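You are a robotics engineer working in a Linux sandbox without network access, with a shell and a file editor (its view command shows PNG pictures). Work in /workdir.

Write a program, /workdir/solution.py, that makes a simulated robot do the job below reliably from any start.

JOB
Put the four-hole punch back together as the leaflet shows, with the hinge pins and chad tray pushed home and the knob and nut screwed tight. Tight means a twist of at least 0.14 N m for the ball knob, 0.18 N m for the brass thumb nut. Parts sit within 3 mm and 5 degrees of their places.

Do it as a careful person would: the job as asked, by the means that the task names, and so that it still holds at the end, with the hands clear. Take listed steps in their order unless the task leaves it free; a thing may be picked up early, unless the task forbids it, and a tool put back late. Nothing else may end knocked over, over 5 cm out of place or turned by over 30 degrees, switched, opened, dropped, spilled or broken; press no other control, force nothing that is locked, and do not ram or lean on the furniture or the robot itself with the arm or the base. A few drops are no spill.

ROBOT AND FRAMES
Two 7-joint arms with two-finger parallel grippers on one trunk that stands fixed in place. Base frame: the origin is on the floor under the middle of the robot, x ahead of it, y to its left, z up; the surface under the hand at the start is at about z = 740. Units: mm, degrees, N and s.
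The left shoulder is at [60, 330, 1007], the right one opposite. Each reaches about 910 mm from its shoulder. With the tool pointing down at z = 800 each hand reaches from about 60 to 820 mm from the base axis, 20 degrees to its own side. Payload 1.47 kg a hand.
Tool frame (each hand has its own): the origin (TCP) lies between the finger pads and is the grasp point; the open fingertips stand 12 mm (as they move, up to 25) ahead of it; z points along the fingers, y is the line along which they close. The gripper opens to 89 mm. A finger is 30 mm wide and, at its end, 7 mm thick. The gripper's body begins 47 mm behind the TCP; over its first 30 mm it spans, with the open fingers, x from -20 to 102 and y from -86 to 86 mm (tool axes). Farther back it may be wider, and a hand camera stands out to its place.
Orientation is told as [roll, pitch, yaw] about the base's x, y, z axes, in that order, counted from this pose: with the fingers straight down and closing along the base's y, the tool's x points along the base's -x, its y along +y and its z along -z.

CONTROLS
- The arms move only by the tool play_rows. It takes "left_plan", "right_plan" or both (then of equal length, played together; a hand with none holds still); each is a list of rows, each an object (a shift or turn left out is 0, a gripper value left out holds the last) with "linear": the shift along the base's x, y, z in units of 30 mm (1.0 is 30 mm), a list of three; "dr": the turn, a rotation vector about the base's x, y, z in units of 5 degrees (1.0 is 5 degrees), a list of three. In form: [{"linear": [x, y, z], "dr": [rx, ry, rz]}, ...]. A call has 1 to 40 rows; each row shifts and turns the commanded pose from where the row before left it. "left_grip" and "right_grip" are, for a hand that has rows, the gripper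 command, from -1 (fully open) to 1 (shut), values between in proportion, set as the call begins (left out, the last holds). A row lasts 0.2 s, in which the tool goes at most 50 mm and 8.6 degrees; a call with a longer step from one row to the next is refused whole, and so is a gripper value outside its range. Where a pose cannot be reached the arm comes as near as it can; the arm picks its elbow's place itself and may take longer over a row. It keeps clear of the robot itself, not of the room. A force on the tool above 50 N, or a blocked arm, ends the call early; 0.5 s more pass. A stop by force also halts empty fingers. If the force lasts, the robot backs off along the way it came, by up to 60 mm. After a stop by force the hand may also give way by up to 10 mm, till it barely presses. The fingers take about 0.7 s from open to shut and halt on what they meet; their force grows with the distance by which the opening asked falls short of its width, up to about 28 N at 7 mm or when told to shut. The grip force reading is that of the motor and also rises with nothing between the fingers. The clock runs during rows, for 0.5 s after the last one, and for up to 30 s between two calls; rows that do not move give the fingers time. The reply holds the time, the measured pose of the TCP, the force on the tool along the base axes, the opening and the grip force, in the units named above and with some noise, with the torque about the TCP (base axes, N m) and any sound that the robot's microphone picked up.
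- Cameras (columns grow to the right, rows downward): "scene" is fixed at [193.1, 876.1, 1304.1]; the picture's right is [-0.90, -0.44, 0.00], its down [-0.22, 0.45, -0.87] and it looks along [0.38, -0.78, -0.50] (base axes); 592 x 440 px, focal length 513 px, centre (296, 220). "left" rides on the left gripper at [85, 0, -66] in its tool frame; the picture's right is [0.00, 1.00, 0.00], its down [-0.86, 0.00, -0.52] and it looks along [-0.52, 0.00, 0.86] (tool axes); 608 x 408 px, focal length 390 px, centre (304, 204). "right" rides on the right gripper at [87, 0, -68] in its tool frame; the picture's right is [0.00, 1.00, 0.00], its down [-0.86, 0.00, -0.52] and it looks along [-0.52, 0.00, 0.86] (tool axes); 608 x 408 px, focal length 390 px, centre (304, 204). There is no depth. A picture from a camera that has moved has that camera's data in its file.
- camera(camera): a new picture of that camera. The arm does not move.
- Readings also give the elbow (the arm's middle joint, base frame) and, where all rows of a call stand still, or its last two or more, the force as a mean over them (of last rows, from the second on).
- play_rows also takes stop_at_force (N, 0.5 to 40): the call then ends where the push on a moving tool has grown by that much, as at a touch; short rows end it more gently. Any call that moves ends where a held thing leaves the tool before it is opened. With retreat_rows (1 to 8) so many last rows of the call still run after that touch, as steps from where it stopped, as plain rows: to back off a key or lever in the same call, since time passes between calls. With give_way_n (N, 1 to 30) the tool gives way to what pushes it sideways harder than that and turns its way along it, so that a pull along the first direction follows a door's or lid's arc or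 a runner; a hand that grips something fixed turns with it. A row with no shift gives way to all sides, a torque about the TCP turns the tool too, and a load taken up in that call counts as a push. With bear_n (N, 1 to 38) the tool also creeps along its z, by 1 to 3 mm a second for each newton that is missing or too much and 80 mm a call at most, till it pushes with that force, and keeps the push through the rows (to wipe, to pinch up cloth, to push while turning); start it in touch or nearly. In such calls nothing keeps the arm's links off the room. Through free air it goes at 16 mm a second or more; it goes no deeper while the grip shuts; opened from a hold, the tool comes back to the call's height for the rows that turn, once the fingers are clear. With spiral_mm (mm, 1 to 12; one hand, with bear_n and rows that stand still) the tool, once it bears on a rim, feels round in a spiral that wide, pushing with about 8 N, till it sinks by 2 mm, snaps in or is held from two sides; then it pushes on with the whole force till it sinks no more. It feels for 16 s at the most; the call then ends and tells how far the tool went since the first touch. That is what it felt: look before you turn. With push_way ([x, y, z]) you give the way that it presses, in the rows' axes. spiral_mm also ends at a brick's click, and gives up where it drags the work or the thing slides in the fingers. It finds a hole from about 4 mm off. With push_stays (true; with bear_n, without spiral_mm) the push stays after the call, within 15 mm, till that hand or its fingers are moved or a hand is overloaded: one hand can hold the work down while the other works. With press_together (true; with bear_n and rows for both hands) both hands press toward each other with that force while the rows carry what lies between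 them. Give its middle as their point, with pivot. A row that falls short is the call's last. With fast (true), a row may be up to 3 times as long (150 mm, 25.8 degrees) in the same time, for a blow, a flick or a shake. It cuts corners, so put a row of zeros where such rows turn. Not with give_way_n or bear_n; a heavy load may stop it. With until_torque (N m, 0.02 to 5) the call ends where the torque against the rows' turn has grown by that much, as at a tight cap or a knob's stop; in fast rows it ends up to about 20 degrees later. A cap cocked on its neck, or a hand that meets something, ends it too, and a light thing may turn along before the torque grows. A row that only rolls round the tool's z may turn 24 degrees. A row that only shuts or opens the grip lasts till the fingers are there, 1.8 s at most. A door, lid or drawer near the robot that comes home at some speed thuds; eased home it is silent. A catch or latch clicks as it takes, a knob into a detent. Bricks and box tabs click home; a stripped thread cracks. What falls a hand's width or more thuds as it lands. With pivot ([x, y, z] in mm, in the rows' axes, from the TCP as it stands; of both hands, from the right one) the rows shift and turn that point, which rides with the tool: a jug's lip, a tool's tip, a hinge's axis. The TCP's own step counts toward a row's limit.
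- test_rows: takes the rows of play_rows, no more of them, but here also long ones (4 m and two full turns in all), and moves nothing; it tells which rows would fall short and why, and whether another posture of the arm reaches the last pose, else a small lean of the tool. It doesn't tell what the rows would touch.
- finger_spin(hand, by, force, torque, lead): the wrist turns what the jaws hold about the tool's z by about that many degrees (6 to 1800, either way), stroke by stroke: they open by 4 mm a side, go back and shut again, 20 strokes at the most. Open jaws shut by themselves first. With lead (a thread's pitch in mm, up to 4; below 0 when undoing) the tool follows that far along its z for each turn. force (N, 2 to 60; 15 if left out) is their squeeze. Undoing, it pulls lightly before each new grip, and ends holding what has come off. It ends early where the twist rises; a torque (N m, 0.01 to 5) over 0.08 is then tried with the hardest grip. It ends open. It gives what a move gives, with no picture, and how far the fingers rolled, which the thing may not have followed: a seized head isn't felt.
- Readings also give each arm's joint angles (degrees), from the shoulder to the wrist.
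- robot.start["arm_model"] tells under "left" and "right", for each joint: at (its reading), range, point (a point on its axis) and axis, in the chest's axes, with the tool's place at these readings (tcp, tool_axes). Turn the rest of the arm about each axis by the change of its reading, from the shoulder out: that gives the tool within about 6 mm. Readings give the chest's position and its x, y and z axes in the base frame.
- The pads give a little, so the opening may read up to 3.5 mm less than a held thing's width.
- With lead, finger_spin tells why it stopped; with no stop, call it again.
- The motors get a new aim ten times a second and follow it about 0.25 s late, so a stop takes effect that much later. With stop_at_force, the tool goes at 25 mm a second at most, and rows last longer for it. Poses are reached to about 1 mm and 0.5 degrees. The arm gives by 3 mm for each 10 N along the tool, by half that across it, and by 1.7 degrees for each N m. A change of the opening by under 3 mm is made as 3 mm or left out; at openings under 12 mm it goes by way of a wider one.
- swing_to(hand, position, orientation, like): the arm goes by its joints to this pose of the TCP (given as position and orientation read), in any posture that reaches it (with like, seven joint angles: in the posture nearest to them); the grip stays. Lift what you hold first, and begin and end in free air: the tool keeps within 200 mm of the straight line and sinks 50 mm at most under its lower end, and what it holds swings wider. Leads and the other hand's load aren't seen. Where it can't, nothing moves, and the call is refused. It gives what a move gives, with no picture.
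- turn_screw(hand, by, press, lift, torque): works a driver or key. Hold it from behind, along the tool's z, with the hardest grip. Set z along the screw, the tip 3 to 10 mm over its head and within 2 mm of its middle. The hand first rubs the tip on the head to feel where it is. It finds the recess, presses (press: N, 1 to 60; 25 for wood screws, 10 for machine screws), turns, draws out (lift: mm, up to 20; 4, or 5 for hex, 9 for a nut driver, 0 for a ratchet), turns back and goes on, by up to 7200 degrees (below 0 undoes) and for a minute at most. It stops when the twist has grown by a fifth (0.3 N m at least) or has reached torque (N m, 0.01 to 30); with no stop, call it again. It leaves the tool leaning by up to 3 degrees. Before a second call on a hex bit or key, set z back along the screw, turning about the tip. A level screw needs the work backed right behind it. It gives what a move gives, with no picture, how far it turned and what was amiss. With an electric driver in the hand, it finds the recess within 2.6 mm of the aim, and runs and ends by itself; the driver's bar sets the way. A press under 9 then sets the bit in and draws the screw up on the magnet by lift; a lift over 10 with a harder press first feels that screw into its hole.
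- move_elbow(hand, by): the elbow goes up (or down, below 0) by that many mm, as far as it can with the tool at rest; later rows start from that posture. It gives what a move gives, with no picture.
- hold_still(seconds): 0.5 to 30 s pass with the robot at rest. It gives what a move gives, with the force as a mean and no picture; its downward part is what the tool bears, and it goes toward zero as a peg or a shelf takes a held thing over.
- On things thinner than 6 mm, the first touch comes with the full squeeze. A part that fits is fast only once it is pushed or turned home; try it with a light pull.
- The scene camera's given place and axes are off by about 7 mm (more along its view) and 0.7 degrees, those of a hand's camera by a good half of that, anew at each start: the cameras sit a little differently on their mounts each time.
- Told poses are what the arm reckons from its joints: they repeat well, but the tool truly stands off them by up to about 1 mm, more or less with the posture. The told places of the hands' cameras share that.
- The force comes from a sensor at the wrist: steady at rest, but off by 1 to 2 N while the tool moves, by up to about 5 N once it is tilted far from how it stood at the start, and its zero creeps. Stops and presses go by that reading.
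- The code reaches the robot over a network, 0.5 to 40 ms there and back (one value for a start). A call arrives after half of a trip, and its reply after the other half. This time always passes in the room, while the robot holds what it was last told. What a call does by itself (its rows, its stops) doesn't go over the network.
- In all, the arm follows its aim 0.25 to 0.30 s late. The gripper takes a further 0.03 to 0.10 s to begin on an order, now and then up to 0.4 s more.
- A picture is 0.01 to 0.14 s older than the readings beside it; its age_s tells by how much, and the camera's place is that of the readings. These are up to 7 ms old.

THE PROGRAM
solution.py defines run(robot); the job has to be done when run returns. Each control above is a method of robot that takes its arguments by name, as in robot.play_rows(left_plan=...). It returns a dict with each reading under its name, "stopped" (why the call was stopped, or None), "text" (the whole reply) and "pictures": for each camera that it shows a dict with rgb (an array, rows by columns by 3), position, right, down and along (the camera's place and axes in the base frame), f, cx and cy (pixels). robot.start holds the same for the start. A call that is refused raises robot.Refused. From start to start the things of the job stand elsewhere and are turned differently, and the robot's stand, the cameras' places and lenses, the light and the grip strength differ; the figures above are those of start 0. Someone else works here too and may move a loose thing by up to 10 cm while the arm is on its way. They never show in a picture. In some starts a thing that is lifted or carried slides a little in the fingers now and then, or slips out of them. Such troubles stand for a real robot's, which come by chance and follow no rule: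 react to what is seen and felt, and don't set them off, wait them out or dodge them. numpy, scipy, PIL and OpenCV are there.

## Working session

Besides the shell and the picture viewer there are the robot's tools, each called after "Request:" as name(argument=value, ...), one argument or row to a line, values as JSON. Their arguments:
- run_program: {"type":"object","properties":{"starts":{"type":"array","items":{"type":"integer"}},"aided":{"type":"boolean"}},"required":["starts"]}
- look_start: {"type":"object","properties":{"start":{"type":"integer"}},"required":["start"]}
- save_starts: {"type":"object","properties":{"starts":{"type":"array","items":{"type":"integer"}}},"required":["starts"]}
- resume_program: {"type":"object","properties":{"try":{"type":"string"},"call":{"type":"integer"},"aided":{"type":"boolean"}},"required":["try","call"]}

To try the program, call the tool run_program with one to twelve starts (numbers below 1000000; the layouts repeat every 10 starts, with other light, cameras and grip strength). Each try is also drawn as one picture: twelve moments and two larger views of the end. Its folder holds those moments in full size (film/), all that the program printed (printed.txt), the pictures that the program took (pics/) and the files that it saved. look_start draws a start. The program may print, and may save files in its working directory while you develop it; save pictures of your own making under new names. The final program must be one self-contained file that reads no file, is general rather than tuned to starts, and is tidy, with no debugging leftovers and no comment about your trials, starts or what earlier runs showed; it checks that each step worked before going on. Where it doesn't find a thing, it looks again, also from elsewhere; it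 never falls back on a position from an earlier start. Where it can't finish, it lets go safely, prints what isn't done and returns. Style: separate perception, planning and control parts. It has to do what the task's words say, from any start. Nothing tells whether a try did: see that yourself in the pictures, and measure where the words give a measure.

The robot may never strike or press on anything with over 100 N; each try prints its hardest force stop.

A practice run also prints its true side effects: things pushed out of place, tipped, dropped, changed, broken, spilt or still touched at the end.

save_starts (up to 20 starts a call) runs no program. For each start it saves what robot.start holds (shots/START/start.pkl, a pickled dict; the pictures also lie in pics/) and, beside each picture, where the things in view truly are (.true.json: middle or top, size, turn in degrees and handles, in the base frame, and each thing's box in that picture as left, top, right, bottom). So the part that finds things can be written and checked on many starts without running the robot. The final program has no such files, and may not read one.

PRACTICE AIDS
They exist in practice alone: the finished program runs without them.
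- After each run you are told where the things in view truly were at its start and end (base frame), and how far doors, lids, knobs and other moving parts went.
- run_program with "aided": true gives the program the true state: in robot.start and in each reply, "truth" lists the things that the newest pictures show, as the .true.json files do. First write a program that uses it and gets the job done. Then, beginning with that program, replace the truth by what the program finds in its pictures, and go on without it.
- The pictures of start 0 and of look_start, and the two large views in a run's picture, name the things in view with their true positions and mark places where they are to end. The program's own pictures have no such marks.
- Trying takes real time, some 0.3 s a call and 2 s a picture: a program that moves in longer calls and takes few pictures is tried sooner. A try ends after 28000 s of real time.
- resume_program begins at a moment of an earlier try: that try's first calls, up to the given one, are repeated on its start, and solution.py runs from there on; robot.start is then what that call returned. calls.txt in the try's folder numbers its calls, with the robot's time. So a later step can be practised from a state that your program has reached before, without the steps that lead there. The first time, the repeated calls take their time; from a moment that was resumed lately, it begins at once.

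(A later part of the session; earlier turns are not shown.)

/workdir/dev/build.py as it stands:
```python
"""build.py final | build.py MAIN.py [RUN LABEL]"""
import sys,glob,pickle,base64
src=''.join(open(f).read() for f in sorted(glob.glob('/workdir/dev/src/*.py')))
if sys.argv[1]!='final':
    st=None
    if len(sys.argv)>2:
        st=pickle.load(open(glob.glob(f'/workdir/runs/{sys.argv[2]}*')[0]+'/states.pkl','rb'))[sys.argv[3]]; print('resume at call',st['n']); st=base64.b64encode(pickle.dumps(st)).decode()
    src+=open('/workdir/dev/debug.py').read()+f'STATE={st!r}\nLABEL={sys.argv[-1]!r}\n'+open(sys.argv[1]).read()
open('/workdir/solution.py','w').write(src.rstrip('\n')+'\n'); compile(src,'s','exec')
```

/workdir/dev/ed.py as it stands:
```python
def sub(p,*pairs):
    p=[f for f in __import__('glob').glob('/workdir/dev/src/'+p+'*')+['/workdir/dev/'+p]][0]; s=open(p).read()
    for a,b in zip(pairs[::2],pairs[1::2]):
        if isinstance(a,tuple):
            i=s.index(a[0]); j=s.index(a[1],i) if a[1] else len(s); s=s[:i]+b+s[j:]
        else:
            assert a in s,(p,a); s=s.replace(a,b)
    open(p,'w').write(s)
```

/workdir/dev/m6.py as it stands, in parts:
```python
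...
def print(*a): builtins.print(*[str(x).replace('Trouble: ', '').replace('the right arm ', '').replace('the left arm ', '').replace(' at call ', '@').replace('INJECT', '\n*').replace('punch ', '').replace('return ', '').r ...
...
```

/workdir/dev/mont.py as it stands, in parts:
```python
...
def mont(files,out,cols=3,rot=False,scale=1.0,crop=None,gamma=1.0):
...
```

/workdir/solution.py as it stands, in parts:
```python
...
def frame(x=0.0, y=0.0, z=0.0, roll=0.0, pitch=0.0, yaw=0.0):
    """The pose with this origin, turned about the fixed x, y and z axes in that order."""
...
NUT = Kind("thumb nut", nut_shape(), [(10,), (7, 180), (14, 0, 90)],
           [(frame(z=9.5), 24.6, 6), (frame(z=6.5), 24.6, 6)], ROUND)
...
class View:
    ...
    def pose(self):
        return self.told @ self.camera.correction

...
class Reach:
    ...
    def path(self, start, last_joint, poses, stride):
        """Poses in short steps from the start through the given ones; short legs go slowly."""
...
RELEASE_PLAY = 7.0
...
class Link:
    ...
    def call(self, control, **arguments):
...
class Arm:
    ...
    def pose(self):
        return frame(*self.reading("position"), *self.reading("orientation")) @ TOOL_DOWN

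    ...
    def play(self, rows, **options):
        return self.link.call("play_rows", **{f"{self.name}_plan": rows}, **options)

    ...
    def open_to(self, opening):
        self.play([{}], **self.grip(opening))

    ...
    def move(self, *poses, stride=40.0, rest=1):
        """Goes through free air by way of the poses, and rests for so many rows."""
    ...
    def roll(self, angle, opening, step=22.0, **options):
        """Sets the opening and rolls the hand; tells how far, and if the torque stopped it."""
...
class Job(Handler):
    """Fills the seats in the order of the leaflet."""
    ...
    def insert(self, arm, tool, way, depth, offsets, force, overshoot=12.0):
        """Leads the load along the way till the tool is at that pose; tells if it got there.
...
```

```bash
cd /workdir; cp /tmp/sol_v14.py solution.py; cat >> solution.py <<'EOF'


def run(robot):
    robot.start['pictures'] = {n: robot.camera(camera=n)['pictures'][n] for n in ('left', 'right')}
    job = Job(robot)
    arm = min(job.arms, key=lambda a: a.pose[2, 3])
    home, wide = arm.aim, 24.6 + RELEASE_PLAY
    def yaw():
        r = job.link.call("camera", camera=arm.name)
        return next(t["yaw"] for t in r["truth"] if "thumb nut" in t["name"])
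    def twist(n=8):
        m = []
        for _ in range(n):
            m.append(job.link.call("hold_still", seconds=0.5)[arm.name + "_moment"][2])
        return np.mean(m), np.std(m)
    zero = twist(4)[0]
    y = yaw(); print("zero", zero, "yaw", y, "to go", (y - 157) % 360)
    far = (y - 157) % 360 - 50
    if far > 0:
        arm.roll(far, 0, 6); arm.roll(-far, wide)
    for stroke in range(4):
        arm.open_to(0)
        log = []
        for i in range(8):
            arm.play([{"dr": (home[:3, 2] * 3 / 5).tolist()}, {}])
            m, s = twist()
            log.append("%d:%.2f(%.2f)" % (yaw() % 360, m - zero, s))
        print(*log)
        arm.aim = home @ frame(yaw=24)
        arm.roll(-24, wide)
    for torque in (0.18, 0.24, 0.3, 0.36):
        r = job.link.call("finger_spin", hand=arm.name, by=40, force=28, torque=torque, lead=1)
        print(torque, r["stopped"], r.get("fingers rolled"), r.get("strokes"), r.get("sound"), "yaw", yaw() % 360)
        arm.aim = arm.pose
        arm.move(home)
EOF
```

```text
(no output)
```

Request:
resume_program(
  try="055_start219",
  call=645,
  aided=true,
)

```text
start 219: the program crashed; ended at 1073 s after 7 calls; force stops 0; side effects: none; picture: runs/059_start219/film.png
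truly, at the start (base frame, mm): punch bed middle [590.0, -96.0, 800.0], turned -95.0 degrees; punch head middle [543.0, -326.0, 760.0], turned 4.0 degrees; return spring middle [493.0, 354.0, 758.0], turned -103.0 degrees; punch pin middle [722.0, 220.0, 771.0], turned -146.0 degrees; punch head middle [529.0, -440.0, 760.0], turned 130.0 degrees; return spring middle [515.0, -17.0, 758.0], turned -82.0 degrees; punch pin middle [794.0, 268.0, 771.0], turned -101.0 degrees; punch head middle [498.0, -516.0, 760.0], turned 31.0 degrees; return spring middle [717.0, 396.0, 758.0], turned -82.0 degrees; punch pin middle [714.0, 154.0, 771.0], turned -140.0 degrees; punch head middle [661.0, -438.0, 760.0], turned 162.0 degrees; return spring middle [534.0, 118.0, 758.0], turned 68.0 degrees; punch pin middle [725.0, 362.0, 771.0], turned -174.0 degrees; punch lever plate middle [440.0, 176.0, 759.0], turned -95.0 degrees; hinge pin middle [364.0, -1.0, 755.0], turned -34.0 degrees; hinge pin middle [469.0, -18.0, 755.0], turned 14.0 degrees
truly, at the end (base frame, mm): punch bed middle [590.0, -96.0, 800.0], turned -95.0 degrees; punch head middle [611.0, 23.0, 787.0], turned -95.0 degrees; punch head middle [604.0, -57.0, 787.0], turned -95.0 degrees; punch head middle [597.0, -137.0, 787.0], turned -95.0 degrees; punch head middle [590.0, -217.0, 787.0], turned -95.0 degrees; punch lever plate middle [567.0, -93.0, 837.0], turned -95.0 degrees; hinge pin middle [639.0, 50.0, 841.0], turned 4.0 degrees; paper stop middle [574.0, 66.0, 780.0], turned 85.0 degrees; chad tray middle [367.0, -326.0, 758.0], turned 82.0 degrees; ball knob middle [517.0, -89.0, 850.0], turned 14.0 degrees; brass thumb nut middle [573.0, 67.0, 795.0], turned -121.0 degrees; pin block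 middle [651.0, 226.0, 760.0], turned -95.0 degrees; four-hole punch leaflet middle [777.0, -102.0, 960.0], turned -95.0 degrees; grey printer plug middle [512.0, 544.0, 753.0], turned 175.0 degrees; grey printer plug middle [556.0, 540.0, 753.0], turned 175.0 degrees; grey printer lead middle [543.0, 643.0, 750.0]
Traceback (most recent call last):
  File "solution.py", line 2751, in run
    y = yaw(); print("zero", zero, "yaw", y, "to go", (y - 157) % 360)
  File "solution.py", line 2744, in yaw
    return next(t["yaw"] for t in r["truth"] if "thumb nut" in t["name"])
StopIteration
```

```bash
cd /workdir; cp /tmp/sol_v14.py solution.py; cmp solution.py runs/055_start219/solution.py && echo "final file restored"
```

```text
final file restored
```

```bash
cd /workdir; cp runs/059_start219/solution.py solution.py; python - <<'EOF'
s=open('/workdir/solution.py').read()
old='''        r = job.link.call("camera", camera=arm.name)
        return next(t["yaw"] for t in r["truth"] if "thumb nut" in t["name"])
'''
assert s.count(old)==1
s=s.replace(old,'''        for cam in (arm.name, "scene"):
            for t in job.link.call("camera", camera=cam)["truth"]:
                if "thumb nut" in t["name"]:
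                    return t["yaw"]
        return 0
''')
a=s.index("    zero = twist(4)[0]"); b=s.index("    for stroke in range(4)")
s=s[:a]+'''    arm.roll(32, 0, 6); arm.roll(28, wide); home = arm.aim
    zero = twist(4)[0]
    print("zero", zero, "yaw", yaw() % 360)
'''+s[b:]
open('/workdir/solution.py','w').write(s)
EOF
```

```text
(no output)
```

Request:
resume_program(
  try="055_start219",
  call=645,
  aided=true,
)

```text
start 219: the program ran to its end; ended at 1424 s after 349 calls; force stops 0; side effects: none; picture: runs/060_start219/film.png
truly, at the start (base frame, mm): punch bed middle [590.0, -96.0, 800.0], turned -95.0 degrees; punch head middle [543.0, -326.0, 760.0], turned 4.0 degrees; return spring middle [493.0, 354.0, 758.0], turned -103.0 degrees; punch pin middle [722.0, 220.0, 771.0], turned -146.0 degrees; punch head middle [529.0, -440.0, 760.0], turned 130.0 degrees; return spring middle [515.0, -17.0, 758.0], turned -82.0 degrees; punch pin middle [794.0, 268.0, 771.0], turned -101.0 degrees; punch head middle [498.0, -516.0, 760.0], turned 31.0 degrees; return spring middle [717.0, 396.0, 758.0], turned -82.0 degrees; punch pin middle [714.0, 154.0, 771.0], turned -140.0 degrees; punch head middle [661.0, -438.0, 760.0], turned 162.0 degrees; return spring middle [534.0, 118.0, 758.0], turned 68.0 degrees; punch pin middle [725.0, 362.0, 771.0], turned -174.0 degrees; punch lever plate middle [440.0, 176.0, 759.0], turned -95.0 degrees; hinge pin middle [364.0, -1.0, 755.0], turned -34.0 degrees; hinge pin middle [469.0, -18.0, 755.0], turned 14.0 degrees
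truly, at the end (base frame, mm): punch bed middle [590.0, -96.0, 800.0], turned -95.0 degrees; punch head middle [610.0, 23.0, 787.0], turned -95.0 degrees; return spring middle [593.0, 24.0, 805.0], turned -122.0 degrees; punch head middle [604.0, -57.0, 787.0], turned -94.0 degrees; punch head middle [597.0, -137.0, 787.0], turned -95.0 degrees; punch head middle [590.0, -217.0, 787.0], turned -95.0 degrees; punch lever plate middle [567.0, -94.0, 837.0], turned -95.0 degrees; hinge pin middle [638.0, 50.0, 841.0], turned 5.0 degrees; paper stop middle [573.0, 66.0, 780.0], turned 85.0 degrees; chad tray middle [367.0, -326.0, 758.0], turned 82.0 degrees; ball knob middle [517.0, -89.0, 849.0], turned 14.0 degrees; brass thumb nut middle [573.0, 67.0, 795.0], turned 155.0 degrees; pin block middle [651.0, 226.0, 760.0], turned -95.0 degrees; four-hole punch leaflet middle [777.0, -102.0, 960.0], turned -95.0 degrees; grey printer plug middle [512.0, 544.0, 753.0], turned 175.0 degrees; grey printer plug middle [556.0, 540.0, 753.0], turned 175.0 degrees
zero -0.03 yaw 208.0
205:-0.02(0.01) 203:-0.01(0.01) 200:-0.01(0.01) 197:-0.01(0.01) 194:-0.01(0.01) 191:-0.02(0.01) 189:0.00(0.00) 185:0.01(0.01)
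181:0.02(0.01) 178:0.01(0.01) 175:0.04(0.00) 172:0.04(0.00) 169:0.04(0.02) 166:0.06(0.03) 163:0.08(0.04) 160:0.10(0.04)
160:0.00(0.02) 160:0.01(0.04) 160:0.00(0.03) 160:-0.07(0.02) 160:-0.06(0.02) 160:-0.09(0.02) 160:-0.02(0.05) 159:0.04(0.04)
159:0.03(0.02) 159:0.00(0.03) 159:-0.01(0.01) 159:-0.03(0.03) 159:-0.04(0.03) 160:-0.09(0.01) 160:-0.04(0.03) 159:0.06(0.04)
0.18 the twist at the wrist rose to the torque asked for 22.0 2 None yaw 155.0
0.24 None 40.0 1 None yaw 155.0
0.3 the twist at the wrist rose to the torque asked for 21.0 2 None yaw 155.0
0.36 None 40.0 1 None yaw 155.0
```

```bash
cd /workdir; cp /tmp/sol_v14.py solution.py; cmp solution.py runs/055_start219/solution.py && echo "final file restored"
```

```text
final file restored
```

```bash
uptime; cd /workdir/dev; grep -il crack ../runs/*/trace.txt | head -3; cat > /tmp/e.py <<'EOF'
from ed import sub
sub('50', '''                stages.pop(0)
        arm.roll(stroke / 2 - angle, wide)
''', '''                stages.pop(0)
        if seat.kind is NUT:  # the fingers chatter on its knurl, which can end a stroke early
            arm.roll(-angle, wide)
            angle, _ = arm.roll(stroke, 0, 2, until_torque=0.55)
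        arm.roll(stroke / 2 - angle, wide)
''')
EOF
PYTHONPATH=. python /tmp/e.py; python build.py final; cd ..; cp solution.py /tmp/sol_v15.py; cat >> solution.py <<'EOF'


def run(robot):
    robot.start['pictures'] = {n: robot.camera(camera=n)['pictures'][n] for n in ('left', 'right')}
    job = Job(robot)
    arm = min(job.arms, key=lambda a: a.pose[2, 3])
    wide = 24.6 + RELEASE_PLAY
    def yaw():
        for cam in (arm.name, "scene"):
            for t in job.link.call("camera", camera=cam)["truth"]:
                if "thumb nut" in t["name"]:
                    return t["yaw"] % 360
    for torque, step in [(0.12, 22), (0.28, 2), (0.28, 2), (0.55, 2), (0.55, 2), (0.55, 2)]:
        angle, stopped = arm.roll(100, 0, step, until_torque=torque)
        heard = [v for k, v in job.link.readings.items() if "sound" in k or "heard" in k]
        arm.roll(65 - angle, wide)
        print(torque, "rolled %.0f" % angle, stopped, heard, "nut yaw", yaw())
        arm.roll(-65, wide)
EOF
```

```text
 07:41:16 up 1 day, 10:01,  0 users,  load average: 0.00, 0.00, 0.00
```

Request:
resume_program(
  try="055_start219",
  call=645,
  aided=true,
)

```text
start 219: the program ran to its end; ended at 1124 s after 26 calls; force stops 0; side effects: none; picture: runs/061_start219/film.png
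truly, at the start (base frame, mm): punch bed middle [590.0, -96.0, 800.0], turned -95.0 degrees; punch head middle [543.0, -326.0, 760.0], turned 4.0 degrees; return spring middle [493.0, 354.0, 758.0], turned -103.0 degrees; punch pin middle [722.0, 220.0, 771.0], turned -146.0 degrees; punch head middle [529.0, -440.0, 760.0], turned 130.0 degrees; return spring middle [515.0, -17.0, 758.0], turned -82.0 degrees; punch pin middle [794.0, 268.0, 771.0], turned -101.0 degrees; punch head middle [498.0, -516.0, 760.0], turned 31.0 degrees; return spring middle [717.0, 396.0, 758.0], turned -82.0 degrees; punch pin middle [714.0, 154.0, 771.0], turned -140.0 degrees; punch head middle [661.0, -438.0, 760.0], turned 162.0 degrees; return spring middle [534.0, 118.0, 758.0], turned 68.0 degrees; punch pin middle [725.0, 362.0, 771.0], turned -174.0 degrees; punch lever plate middle [440.0, 176.0, 759.0], turned -95.0 degrees; hinge pin middle [364.0, -1.0, 755.0], turned -34.0 degrees; hinge pin middle [469.0, -18.0, 755.0], turned 14.0 degrees
truly, at the end (base frame, mm): punch bed middle [590.0, -96.0, 800.0], turned -95.0 degrees; punch head middle [611.0, 23.0, 787.0], turned -95.0 degrees; punch head middle [604.0, -57.0, 787.0], turned -95.0 degrees; punch head middle [597.0, -137.0, 787.0], turned -95.0 degrees; punch head middle [590.0, -217.0, 787.0], turned -95.0 degrees; punch lever plate middle [567.0, -93.0, 837.0], turned -95.0 degrees; hinge pin middle [639.0, 50.0, 841.0], turned 4.0 degrees; paper stop middle [574.0, 66.0, 780.0], turned 85.0 degrees; chad tray middle [367.0, -326.0, 758.0], turned 82.0 degrees; ball knob middle [517.0, -89.0, 849.0], turned 14.0 degrees; brass thumb nut middle [573.0, 67.0, 795.0], turned 152.0 degrees; pin block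 middle [651.0, 226.0, 760.0], turned -95.0 degrees; four-hole punch leaflet middle [777.0, -102.0, 960.0], turned -95.0 degrees; grey printer plug middle [512.0, 544.0, 753.0], turned 175.0 degrees; grey printer plug middle [556.0, 540.0, 753.0], turned 175.0 degrees; grey printer lead middle [543.0, 643.0, 750.0]
0.12 rolled 79 True [] nut yaw 163.0
0.28 rolled 14 True [] nut yaw 157.0
0.28 rolled 14 True [] nut yaw 157.0
0.55 rolled 76 False [] nut yaw 153.0
0.55 rolled 76 False [] nut yaw 152.0
0.55 rolled 76 False [] nut yaw 152.0
```

```bash
cd /workdir; cp /tmp/sol_v15.py solution.py; diff /tmp/sol_v14.py solution.py
```

```text
2655a2656,2658
>         if seat.kind is NUT:  # the fingers chatter on its knurl, which can end a stroke early
>             arm.roll(-angle, wide)
>             angle, _ = arm.roll(stroke, 0, 2, until_torque=0.55)
```

```bash
cd /workdir/dev; cat > /tmp/e.py <<'EOF'
from ed import sub
sub('50', '''            arm.roll(-angle, wide)
            angle, _ = arm.roll(stroke, 0, 2, until_torque=0.55)
''', '''            for _ in range(2):
                arm.roll(-angle, wide)
                angle = arm.roll(stroke, 0, 2, until_torque=0.55)[0]
''')
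EOF
PYTHONPATH=. python /tmp/e.py; python build.py final; cd ..; cp solution.py /tmp/sol_v15.py; diff /tmp/sol_v14.py solution.py; awk 'length>100' solution.py; grep -c "^def run" solution.py; ls -d runs/*start22? 2>/dev/null
```

```text
2655a2656,2659
>         if seat.kind is NUT:  # the fingers chatter on its knurl, which can end a stroke early
>             for _ in range(2):
>                 arm.roll(-angle, wide)
>                 angle = arm.roll(stroke, 0, 2, until_torque=0.55)[0]
1
```

Request:
run_program(
  starts=[220,221,222,223,224],
)

```text
start 220: the program ran to its end; ended at 1286 s after 733 calls; force stops 0; side effects: none; picture: runs/062_start220/film.png
truly, at the start (base frame, mm): punch bed middle [619.0, 12.0, 801.0], turned -91.0 degrees; punch head middle [495.0, -112.0, 761.0], turned -136.0 degrees; return spring middle [655.0, 514.0, 759.0], turned 33.0 degrees; punch pin middle [853.0, 255.0, 772.0], turned -107.0 degrees; punch head middle [538.0, -408.0, 761.0], turned 96.0 degrees; return spring middle [612.0, 383.0, 759.0], turned 24.0 degrees; punch pin middle [760.0, 410.0, 772.0], turned 25.0 degrees; punch head middle [572.0, -241.0, 761.0], turned -97.0 degrees; return spring middle [427.0, 99.0, 759.0], turned -95.0 degrees; punch pin middle [611.0, 327.0, 772.0], turned 36.0 degrees; punch head middle [684.0, -309.0, 761.0], turned 123.0 degrees; return spring middle [714.0, 364.0, 759.0], turned 38.0 degrees; punch pin middle [705.0, 485.0, 772.0], turned 6.0 degrees; punch lever plate middle [456.0, 292.0, 760.0], turned -91.0 degrees; hinge pin middle [419.0, 51.0, 756.0], turned -37.0 degrees; hinge pin middle [359.0, -25.0, 756.0], turned -8.0 degrees
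truly, at the end (base frame, mm): punch bed middle [619.0, 12.0, 801.0], turned -91.0 degrees; punch head middle [632.0, 132.0, 787.0], turned -90.0 degrees; punch head middle [629.0, -28.0, 787.0], turned -90.0 degrees; punch head middle [630.0, 53.0, 787.0], turned -92.0 degrees; punch head middle [628.0, -108.0, 787.0], turned -91.0 degrees; punch lever plate middle [597.0, 13.0, 838.0], turned -91.0 degrees; hinge pin middle [658.0, 161.0, 841.0], turned 9.0 degrees; paper stop middle [591.0, 173.0, 781.0], turned -91.0 degrees; chad tray middle [583.0, 13.0, 764.0], turned -91.0 degrees; ball knob middle [546.0, 14.0, 851.0], turned -128.0 degrees; brass thumb nut middle [591.0, 173.0, 796.0], turned -113.0 degrees; grey printer plug middle [523.0, 654.0, 754.0], turned 176.0 degrees; grey printer plug middle [566.0, 651.0, 754.0], turned 176.0 degrees
Trouble: the left arm stopped in row 10 (left hand): the held thing left the tool; the commanded pose is now the measured one.
The punch is assembled.

start 221: the program ran to its end; ended at 1258 s after 739 calls; force stops 0; side effects: none; picture: runs/062_start221/film.png
truly, at the start (base frame, mm): punch bed middle [542.0, -76.0, 793.0], turned -91.0 degrees; punch head middle [431.0, -129.0, 753.0], turned -34.0 degrees; return spring middle [680.0, 228.0, 751.0], turned -112.0 degrees; punch pin middle [462.0, 428.0, 764.0], turned -75.0 degrees; punch head middle [353.0, -167.0, 753.0], turned 165.0 degrees; return spring middle [514.0, 313.0, 751.0], turned -92.0 degrees; punch pin middle [445.0, 1.0, 764.0], turned -131.0 degrees; punch head middle [473.0, -478.0, 753.0], turned 144.0 degrees; return spring middle [743.0, 349.0, 751.0], turned -5.0 degrees; punch pin middle [372.0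, 43.0, 764.0], turned 168.0 degrees; punch head middle [564.0, -353.0, 753.0], turned -83.0 degrees; return spring middle [685.0, 294.0, 751.0], turned -140.0 degrees; punch pin middle [527.0, 167.0, 764.0], turned -122.0 degrees; punch lever plate middle [362.0, 228.0, 752.0], turned -89.0 degrees; hinge pin middle [333.0, -29.0, 748.0], turned -19.0 degrees; hinge pin middle [296.0, -99.0, 748.0], turned 12.0 degrees
truly, at the end (base frame, mm): punch bed middle [542.0, -76.0, 793.0], turned -91.0 degrees; punch head middle [553.0, -36.0, 779.0], turned -92.0 degrees; punch pin middle [538.0, 45.0, 794.0], turned -121.0 degrees; punch head middle [555.0, 44.0, 779.0], turned -91.0 degrees; return spring middle [538.0, 45.0, 798.0], turned -109.0 degrees; punch pin middle [533.0, -195.0, 794.0], turned -163.0 degrees; punch head middle [550.0, -196.0, 779.0], turned -92.0 degrees; return spring middle [533.0, -195.0, 798.0], turned -21.0 degrees; punch pin middle [536.0, -35.0, 794.0], turned 151.0 degrees; punch head middle [552.0, -116.0, 779.0], turned -91.0 degrees; return spring middle [536.0, -35.0, 798.0], turned -171.0 degrees; punch lever plate middle [519.0, -75.0, 830.0], turned -91.0 degrees; hinge pin middle [581.0, 73.0, 833.0], turned 9.0 degrees; hinge pin middle [575.0, -226.0, 833.0], turned 10.0 degrees; paper stop middle [514.0, 86.0, 773.0], turned -91.0 degrees; chad tray middle [506.0, -75.0, 756.0], turned -91.0 degrees
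Trouble: the right arm stopped in row 16 (right hand): the held thing left the tool; the commanded pose is now the measured one.
The punch is assembled.

start 222: the program ran to its end; ended at 1397 s after 806 calls; force stops 0; side effects: none; picture: runs/062_start222/film.png
truly, at the start (base frame, mm): punch bed middle [529.0, 160.0, 788.0], turned -83.0 degrees; punch head middle [586.0, -203.0, 749.0], turned 126.0 degrees; return spring middle [622.0, 671.0, 747.0], turned 100.0 degrees; punch pin middle [428.0, 573.0, 760.0], turned 115.0 degrees; punch head middle [654.0, -164.0, 749.0], turned -7.0 degrees; return spring middle [598.0, 624.0, 747.0], turned -116.0 degrees; punch pin middle [444.0, 659.0, 760.0], turned -29.0 degrees; punch head middle [575.0, -84.0, 749.0], turned -163.0 degrees; return spring middle [439.0, 536.0, 747.0], turned 177.0 degrees; punch pin middle [655.0, 426.0, 760.0], turned -9.0 degrees; punch head middle [512.0, -245.0, 749.0], turned 124.0 degrees; return spring middle [459.0, 479.0, 747.0], turned 64.0 degrees; punch pin middle [308.0, 624.0, 760.0], turned -174.0 degrees; punch lever plate middle [316.0, 404.0, 747.0], turned -74.0 degrees; hinge pin middle [334.0, 130.0, 744.0], turned 8.0 degrees; hinge pin middle [426.0, 109.0, 744.0], turned -28.0 degrees
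truly, at the end (base frame, mm): punch bed middle [529.0, 160.0, 788.0], turned -83.0 degrees; punch head middle [544.0, 121.0, 775.0], turned -83.0 degrees; return spring middle [537.0, 40.0, 793.0], turned 47.0 degrees; punch pin middle [518.0, 198.0, 790.0], turned 75.0 degrees; punch head middle [554.0, 42.0, 775.0], turned -83.0 degrees; punch head middle [525.0, 280.0, 775.0], turned -83.0 degrees; return spring middle [518.0, 198.0, 793.0], turned 108.0 degrees; punch head middle [535.0, 201.0, 775.0], turned -83.0 degrees; return spring middle [509.0, 278.0, 793.0], turned 42.0 degrees; punch pin middle [509.0, 278.0, 790.0], turned 132.0 degrees; punch lever plate middle [507.0, 158.0, 825.0], turned -83.0 degrees; hinge pin middle [547.0, 312.0, 829.0], turned 15.0 degrees; paper stop middle [480.0, 315.0, 769.0], turned -83.0 degrees; chad tray middle [493.0, 156.0, 752.0], turned -83.0 degrees; ball knob middle [457.0, 152.0, 838.0], turned 65.0 degrees; brass thumb nut middle [480.0, 316.0, 783.0], turned -162.0 degrees
Trouble: the fingers missed the punch head.
Trouble: the right arm stopped in row 3 (right hand): the held thing left the tool; the commanded pose is now the measured one.
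The punch is assembled.

start 223: the program ran to its end; ended at 1630 s after 942 calls; force stops 0; side effects: none; picture: runs/062_start223/film.png
truly, at the start (base frame, mm): punch bed middle [555.0, 28.0, 784.0], turned -91.0 degrees; punch head middle [454.0, -278.0, 744.0], turned 134.0 degrees; return spring middle [521.0, 514.0, 742.0], turned -148.0 degrees; punch pin middle [681.0, 476.0, 755.0], turned -63.0 degrees; punch head middle [658.0, -275.0, 744.0], turned -32.0 degrees; return spring middle [494.0, 345.0, 742.0], turned -86.0 degrees; punch pin middle [464.0, 308.0, 755.0], turned 49.0 degrees; punch head middle [367.0, -1.0, 744.0], turned 162.0 degrees; return spring middle [704.0, 351.0, 742.0], turned 89.0 degrees; punch pin middle [729.0, 432.0, 755.0], turned 12.0 degrees; punch head middle [554.0, -382.0, 744.0], turned -58.0 degrees; return spring middle [552.0, 372.0, 742.0], turned -26.0 degrees; punch pin middle [497.0, 402.0, 755.0], turned 119.0 degrees; punch lever plate middle [343.0, 324.0, 743.0], turned -81.0 degrees; hinge pin middle [392.0, 79.0, 739.0], turned 7.0 degrees; hinge pin middle [339.0, 132.0, 739.0], turned 8.0 degrees
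truly, at the end (base frame, mm): punch bed middle [554.0, 28.0, 784.0], turned -91.0 degrees; punch head middle [564.0, -12.0, 771.0], turned -91.0 degrees; punch head middle [565.0, 68.0, 771.0], turned -91.0 degrees; punch head middle [567.0, 148.0, 771.0], turned -91.0 degrees; punch lever plate middle [532.0, 29.0, 821.0], turned -91.0 degrees; hinge pin middle [592.0, 177.0, 825.0], turned -172.0 degrees; paper stop middle [526.0, 188.0, 764.0], turned 89.0 degrees; chad tray middle [518.0, 29.0, 747.0], turned -91.0 degrees; ball knob middle [481.0, 30.0, 834.0], turned -82.0 degrees; brass thumb nut middle [526.0, 189.0, 779.0], turned -101.0 degrees; grey printer plug middle [443.0, 664.0, 737.0], turned 178.0 degrees; grey printer plug middle [487.0, 663.0, 737.0], turned 178.0 degrees; desk speaker middle [618.0, 661.0, 795.0], turned -92.0 degrees; pin block middle [599.0, 354.0, 744.0], turned -92.0 degrees; grey printer lead middle [468.0, 765.0, 734.0]
Trouble: the right arm stopped in row 7 (right hand): the held thing left the tool; the commanded pose is now the measured one.
Trouble: the right arm stopped in row 17 (right hand): the held thing left the tool; the commanded pose is now the measured one.
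Trouble: the left arm stopped in row 3 (left hand): the held thing left the tool; the commanded pose is now the measured one.
Trouble: the left arm stopped in row 1 (left hand): the held thing left the tool; the commanded pose is now the measured one.
Trouble: the left arm stopped in row 6 (left hand): the held thing left the tool; the commanded pose is now the measured one.
Trouble: the fingers missed the punch head.
Trouble: the chad tray does not go in.
The punch is assembled.

start 224: the program ran to its end; ended at 1443 s after 865 calls; force stops 0; side effects: none; picture: runs/062_start224/film.png
truly, at the start (base frame, mm): punch bed middle [615.0, 48.0, 788.0], turned -91.0 degrees; punch head middle [738.0, -260.0, 749.0], turned 42.0 degrees; return spring middle [686.0, 339.0, 747.0], turned -3.0 degrees; punch pin middle [723.0, 350.0, 760.0], turned 26.0 degrees; punch head middle [566.0, -358.0, 749.0], turned -127.0 degrees; return spring middle [645.0, 456.0, 747.0], turned -88.0 degrees; punch pin middle [818.0, 264.0, 760.0], turned 136.0 degrees; punch head middle [688.0, -342.0, 749.0], turned -152.0 degrees; return spring middle [528.0, 68.0, 747.0], turned -27.0 degrees; punch pin middle [615.0, 485.0, 760.0], turned -171.0 degrees; punch head middle [514.0, -142.0, 749.0], turned -31.0 degrees; return spring middle [694.0, 423.0, 747.0], turned 43.0 degrees; punch pin middle [532.0, -35.0, 760.0], turned 92.0 degrees; punch lever plate middle [440.0, 311.0, 747.0], turned -89.0 degrees; hinge pin middle [449.0, -23.0, 743.0], turned -22.0 degrees; hinge pin middle [386.0, 78.0, 743.0], turned -30.0 degrees
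truly, at the end (base frame, mm): punch bed middle [615.0, 48.0, 788.0], turned -91.0 degrees; punch head middle [625.0, 8.0, 775.0], turned -90.0 degrees; punch head middle [626.0, 88.0, 775.0], turned -90.0 degrees; return spring middle [609.0, 88.0, 793.0], turned -135.0 degrees; punch head middle [624.0, -72.0, 775.0], turned -90.0 degrees; return spring middle [611.0, 168.0, 793.0], turned 94.0 degrees; punch head middle [627.0, 168.0, 775.0], turned -90.0 degrees; punch lever plate middle [593.0, 48.0, 825.0], turned -91.0 degrees; hinge pin middle [653.0, 197.0, 829.0], turned -172.0 degrees; paper stop middle [587.0, 209.0, 769.0], turned -91.0 degrees; chad tray middle [579.0, 49.0, 752.0], turned -91.0 degrees; brass thumb nut middle [586.0, 209.0, 783.0], turned -106.0 degrees; desk speaker middle [649.0, 640.0, 799.0], turned -90.0 degrees
Trouble: the left arm stopped in row 12 (left hand): the held thing left the tool; the commanded pose is now the measured one.
Trouble: the punch pin 2 has slid too far in the fingers.
Trouble: the left arm stopped in row 20 (left hand): the held thing left the tool; the commanded pose is now the measured one.
Trouble: the thumb nut does not lie as it did.
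Trouble: the thumb nut does not lie as it did.
The punch is assembled.
```

Request:
run_program(
  starts=[225,226,227,228,229],
)

```text
start 225: the program ran to its end; ended at 1489 s after 814 calls; force stops 0; side effects: none; picture: runs/063_start225/film.png
truly, at the start (base frame, mm): punch bed middle [520.0, 134.0, 791.0], turned -91.0 degrees; punch head middle [599.0, -111.0, 752.0], turned 97.0 degrees; return spring middle [641.0, 484.0, 750.0], turned -10.0 degrees; punch pin middle [449.0, 578.0, 763.0], turned -62.0 degrees; punch head middle [487.0, -105.0, 752.0], turned 9.0 degrees; return spring middle [662.0, 399.0, 750.0], turned 122.0 degrees; punch pin middle [441.0, 452.0, 763.0], turned -54.0 degrees; punch head middle [593.0, -281.0, 752.0], turned 13.0 degrees; return spring middle [483.0, 596.0, 750.0], turned -59.0 degrees; punch pin middle [504.0, 638.0, 763.0], turned -5.0 degrees; punch head middle [607.0, -186.0, 752.0], turned -36.0 degrees; punch pin middle [599.0, 504.0, 763.0], turned -160.0 degrees; punch lever plate middle [345.0, 407.0, 750.0], turned -85.0 degrees; hinge pin middle [329.0, 79.0, 747.0], turned -20.0 degrees; hinge pin middle [273.0, 118.0, 747.0], turned 11.0 degrees; chad tray middle [344.0, -170.0, 750.0], turned -68.0 degrees
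truly, at the end (base frame, mm): punch bed middle [520.0, 134.0, 791.0], turned -91.0 degrees; punch head middle [530.0, 174.0, 778.0], turned -90.0 degrees; punch head middle [531.0, 254.0, 778.0], turned -91.0 degrees; punch head middle [529.0, 94.0, 778.0], turned -90.0 degrees; punch lever plate middle [497.0, 135.0, 828.0], turned -91.0 degrees; hinge pin middle [557.0, 283.0, 832.0], turned -172.0 degrees; paper stop middle [491.0, 295.0, 772.0], turned 89.0 degrees; chad tray middle [483.0, 135.0, 755.0], turned -91.0 degrees; ball knob middle [446.0, 136.0, 841.0], turned -106.0 degrees; brass thumb nut middle [491.0, 295.0, 786.0], turned -3.0 degrees; pin block middle [530.0, 447.0, 752.0], turned -87.0 degrees; grey printer plug middle [348.0, 742.0, 744.0], turned -177.0 degrees; grey printer plug middle [392.0, 744.0, 744.0], turned -177.0 degrees; desk speaker middle [522.0, 754.0, 802.0], turned -87.0 degrees
Trouble: the left arm stopped in row 25 (left hand): the held thing left the tool; the commanded pose is now the measured one.
Trouble: the left arm stopped in row 5 (left hand): the held thing left the tool; the commanded pose is now the measured one.
The punch is assembled.

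start 226: the program ran to its end; ended at 1223 s after 721 calls; force stops 0; side effects: none; picture: runs/063_start226/film.png
truly, at the start (base frame, mm): punch bed middle [549.0, 173.0, 794.0], turned -86.0 degrees; punch head middle [443.0, 56.0, 754.0], turned -109.0 degrees; return spring middle [524.0, 587.0, 752.0], turned -92.0 degrees; punch pin middle [440.0, 259.0, 765.0], turned 108.0 degrees; punch head middle [531.0, -136.0, 754.0], turned 109.0 degrees; return spring middle [637.0, 428.0, 752.0], turned 22.0 degrees; punch pin middle [485.0, 411.0, 765.0], turned 75.0 degrees; punch head middle [582.0, -205.0, 754.0], turned 91.0 degrees; return spring middle [469.0, 489.0, 752.0], turned 112.0 degrees; punch pin middle [562.0, 596.0, 765.0], turned -3.0 degrees; punch head middle [753.0, -115.0, 754.0], turned 19.0 degrees; return spring middle [428.0, 118.0, 752.0], turned -160.0 degrees; punch pin middle [387.0, 144.0, 765.0], turned -63.0 degrees; punch lever plate middle [358.0, 422.0, 753.0], turned -85.0 degrees; hinge pin middle [324.0, 219.0, 749.0], turned -26.0 degrees; hinge pin middle [336.0, 94.0, 749.0], turned -3.0 degrees
truly, at the end (base frame, mm): punch bed middle [549.0, 173.0, 794.0], turned -86.0 degrees; punch head middle [549.0, 293.0, 780.0], turned -85.0 degrees; punch pin middle [539.0, 212.0, 796.0], turned 112.0 degrees; punch head middle [556.0, 213.0, 780.0], turned -85.0 degrees; punch head middle [562.0, 133.0, 780.0], turned -84.0 degrees; return spring middle [539.0, 211.0, 799.0], turned 73.0 degrees; punch head middle [568.0, 54.0, 780.0], turned -86.0 degrees; return spring middle [533.0, 291.0, 799.0], turned -140.0 degrees; punch pin middle [533.0, 291.0, 796.0], turned -43.0 degrees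; punch lever plate middle [526.0, 171.0, 831.0], turned -86.0 degrees; hinge pin middle [573.0, 324.0, 834.0], turned 6.0 degrees; paper stop middle [505.0, 330.0, 774.0], turned 95.0 degrees; chad tray middle [512.0, 170.0, 757.0], turned -86.0 degrees; ball knob middle [476.0, 168.0, 843.0], turned -123.0 degrees; brass thumb nut middle [505.0, 330.0, 789.0], turned 93.0 degrees; pin block middle [567.0, 476.0, 754.0], turned -87.0 degrees
The punch is assembled.

start 227: the program ran to its end; ended at 1318 s after 733 calls; force stops 0; side effects: none; picture: runs/063_start227/film.png
truly, at the start (base frame, mm): punch bed middle [551.0, -154.0, 794.0], turned -91.0 degrees; punch head middle [260.0, -312.0, 754.0], turned -176.0 degrees; return spring middle [619.0, 276.0, 752.0], turned -102.0 degrees; punch pin middle [520.0, 202.0, 765.0], turned 61.0 degrees; punch head middle [535.0, -599.0, 754.0], turned -29.0 degrees; return spring middle [720.0, 73.0, 752.0], turned -48.0 degrees; punch pin middle [431.0, -115.0, 765.0], turned -128.0 degrees; punch head middle [572.0, -412.0, 754.0], turned -92.0 degrees; return spring middle [639.0, 77.0, 752.0], turned 162.0 degrees; punch pin middle [463.0, -48.0, 765.0], turned -109.0 degrees; punch head middle [455.0, -482.0, 754.0], turned 69.0 degrees; return spring middle [700.0, 214.0, 752.0], turned 79.0 degrees; punch pin middle [537.0, 342.0, 765.0], turned 58.0 degrees; punch lever plate middle [350.0, 102.0, 753.0], turned -91.0 degrees; hinge pin middle [355.0, -196.0, 749.0], turned -15.0 degrees; hinge pin middle [277.0, -145.0, 749.0], turned 6.0 degrees
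truly, at the end (base frame, mm): punch bed middle [551.0, -154.0, 794.0], turned -91.0 degrees; punch head middle [564.0, -35.0, 781.0], turned -91.0 degrees; return spring middle [548.0, -34.0, 799.0], turned -133.0 degrees; punch pin middle [548.0, -34.0, 796.0], turned 43.0 degrees; punch head middle [559.0, -275.0, 781.0], turned -90.0 degrees; return spring middle [543.0, -275.0, 799.0], turned 10.0 degrees; punch pin middle [542.0, -275.0, 796.0], turned -159.0 degrees; punch head middle [562.0, -115.0, 781.0], turned -90.0 degrees; punch head middle [561.0, -195.0, 781.0], turned -90.0 degrees; punch lever plate middle [528.0, -153.0, 831.0], turned -91.0 degrees; hinge pin middle [584.0, -304.0, 835.0], turned -176.0 degrees; hinge pin middle [590.0, -6.0, 835.0], turned -172.0 degrees; paper stop middle [524.0, 6.0, 774.0], turned -91.0 degrees; chad tray middle [515.0, -153.0, 757.0], turned -91.0 degrees; ball knob middle [478.0, -152.0, 844.0], turned -116.0 degrees; brass thumb nut middle [524.0, 7.0, 789.0], turned 116.0 degrees
The punch is assembled.

start 228: the program ran to its end; ended at 1335 s after 780 calls; force stops 0; side effects: none; picture: runs/063_start228/film.png
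truly, at the start (base frame, mm): punch bed middle [603.0, 36.0, 796.0], turned -87.0 degrees; punch head middle [606.0, -294.0, 756.0], turned 57.0 degrees; return spring middle [382.0, 449.0, 754.0], turned -177.0 degrees; punch pin middle [608.0, 521.0, 767.0], turned -24.0 degrees; punch head middle [729.0, -274.0, 756.0], turned 116.0 degrees; return spring middle [563.0, 289.0, 754.0], turned 114.0 degrees; punch pin middle [685.0, 272.0, 749.0], turned -170.0 degrees; punch head middle [486.0, -261.0, 756.0], turned 63.0 degrees; return spring middle [693.0, 358.0, 754.0], turned 102.0 degrees; punch pin middle [609.0, 446.0, 767.0], turned -51.0 degrees; punch head middle [515.0, -373.0, 756.0], turned -71.0 degrees; return spring middle [548.0, 356.0, 754.0], turned -126.0 degrees; punch pin middle [535.0, 520.0, 767.0], turned -20.0 degrees; punch lever plate middle [397.0, 261.0, 755.0], turned -109.0 degrees; hinge pin middle [401.0, 23.0, 751.0], turned 32.0 degrees; hinge pin middle [469.0, -164.0, 751.0], turned 40.0 degrees
truly, at the end (base frame, mm): punch bed middle [603.0, 36.0, 796.0], turned -87.0 degrees; punch head middle [611.0, 77.0, 783.0], turned -87.0 degrees; punch pin middle [601.0, -85.0, 798.0], turned -67.0 degrees; punch head middle [619.0, -84.0, 782.0], turned -86.0 degrees; return spring middle [599.0, -4.0, 801.0], turned 88.0 degrees; punch head middle [608.0, 157.0, 783.0], turned -89.0 degrees; return spring middle [602.0, -85.0, 801.0], turned 76.0 degrees; punch pin middle [599.0, -4.0, 798.0], turned -95.0 degrees; punch head middle [615.0, -3.0, 783.0], turned -87.0 degrees; punch lever plate middle [580.0, 35.0, 833.0], turned -87.0 degrees; hinge pin middle [645.0, -111.0, 837.0], turned 14.0 degrees; paper stop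 middle [565.0, 195.0, 776.0], turned -88.0 degrees; chad tray middle [566.0, 35.0, 759.0], turned -87.0 degrees; ball knob middle [530.0, 33.0, 846.0], turned 67.0 degrees; brass thumb nut middle [565.0, 195.0, 791.0], turned -80.0 degrees; grey printer plug middle [443.0, 629.0, 749.0], turned -178.0 degrees
Trouble: the ball knob does not lie as it did.
The punch is assembled.

start 229: the program ran to its end; ended at 1240 s after 717 calls; force stops 0; side effects: none; picture: runs/063_start229/film.png
truly, at the start (base frame, mm): punch bed middle [590.0, -96.0, 786.0], turned -95.0 degrees; punch head middle [543.0, -326.0, 746.0], turned 4.0 degrees; return spring middle [493.0, 354.0, 744.0], turned -103.0 degrees; punch pin middle [722.0, 220.0, 757.0], turned -146.0 degrees; punch head middle [529.0, -440.0, 746.0], turned 130.0 degrees; return spring middle [515.0, -17.0, 744.0], turned -82.0 degrees; punch pin middle [794.0, 268.0, 757.0], turned -101.0 degrees; punch head middle [498.0, -516.0, 746.0], turned 31.0 degrees; return spring middle [717.0, 396.0, 744.0], turned -82.0 degrees; punch pin middle [714.0, 154.0, 757.0], turned -140.0 degrees; punch head middle [661.0, -438.0, 746.0], turned 162.0 degrees; return spring middle [534.0, 118.0, 744.0], turned 68.0 degrees; punch pin middle [725.0, 362.0, 757.0], turned -174.0 degrees; punch lever plate middle [440.0, 176.0, 745.0], turned -95.0 degrees; hinge pin middle [364.0, -1.0, 741.0], turned -34.0 degrees; hinge pin middle [469.0, -18.0, 741.0], turned 14.0 degrees
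truly, at the end (base frame, mm): punch bed middle [590.0, -96.0, 786.0], turned -95.0 degrees; punch head middle [611.0, 23.0, 772.0], turned -95.0 degrees; return spring middle [594.0, 24.0, 791.0], turned -123.0 degrees; punch pin middle [587.0, -56.0, 788.0], turned -167.0 degrees; punch head middle [604.0, -57.0, 772.0], turned -95.0 degrees; punch pin middle [573.0, -216.0, 788.0], turned -136.0 degrees; punch head middle [597.0, -137.0, 772.0], turned -94.0 degrees; return spring middle [573.0, -216.0, 791.0], turned 170.0 degrees; punch head middle [590.0, -217.0, 772.0], turned -94.0 degrees; return spring middle [587.0, -55.0, 791.0], turned 80.0 degrees; punch pin middle [595.0, 24.0, 788.0], turned 151.0 degrees; punch lever plate middle [568.0, -93.0, 823.0], turned -95.0 degrees; hinge pin middle [639.0, 50.0, 826.0], turned 4.0 degrees; hinge pin middle [613.0, -248.0, 826.0], turned 6.0 degrees; paper stop middle [573.0, 67.0, 766.0], turned 85.0 degrees; chad tray middle [554.0, -93.0, 749.0], turned -95.0 degrees
The punch is assembled.
```

```bash
cd /workdir/runs; python - <<'EOF'
import glob,sys,os
import numpy as np
sys.path.insert(0,'/workdir/dev')
from mont import mont
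ds=sorted(glob.glob('06[23]_start*'))
mont([glob.glob(d+'/film/11_*')[0] for d in ds],'/workdir/pics/m.png',4,crop=(230,130,430,290),scale=2.4,gamma=0.7)
fs=[]
for k in (0,1):
  for d in ds:
    p=sorted(glob.glob(d+'/pics/*.png'),key=lambda f:int(os.path.basename(f).split('_')[0]))
    n=np.array([int(os.path.basename(f).split('_')[0]) for f in p])
    fs.append(p[sorted(np.argsort(np.diff(n))[-2:])[k]+1])
mont(fs,'/workdir/pics/m2.png',5,scale=0.62,gamma=0.8)
EOF
cat 06[23]_start*/printed.txt | sed 's/the [a-z]* arm stopped in row [0-9]* ([a-z]* hand): //' | sort | uniq -c; grep -l "left the tool" 06[23]_start*/printed.txt | wc -l; cmp /workdir/solution.py 063_start229/solution.py && cmp /workdir/solution.py 062_start220/solution.py && echo "solution.py is the tested file"; grep -n "truth\|pickle" /workdir/solution.py
```

```text
     10 The punch is assembled.
      1 Trouble: the ball knob does not lie as it did.
      1 Trouble: the chad tray does not go in.
      2 Trouble: the fingers missed the punch head.
     12 Trouble: the held thing left the tool; the commanded pose is now the measured one.
      1 Trouble: the punch pin 2 has slid too far in the fingers.
      2 Trouble: the thumb nut does not lie as it did.
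6
solution.py is the tested file
```

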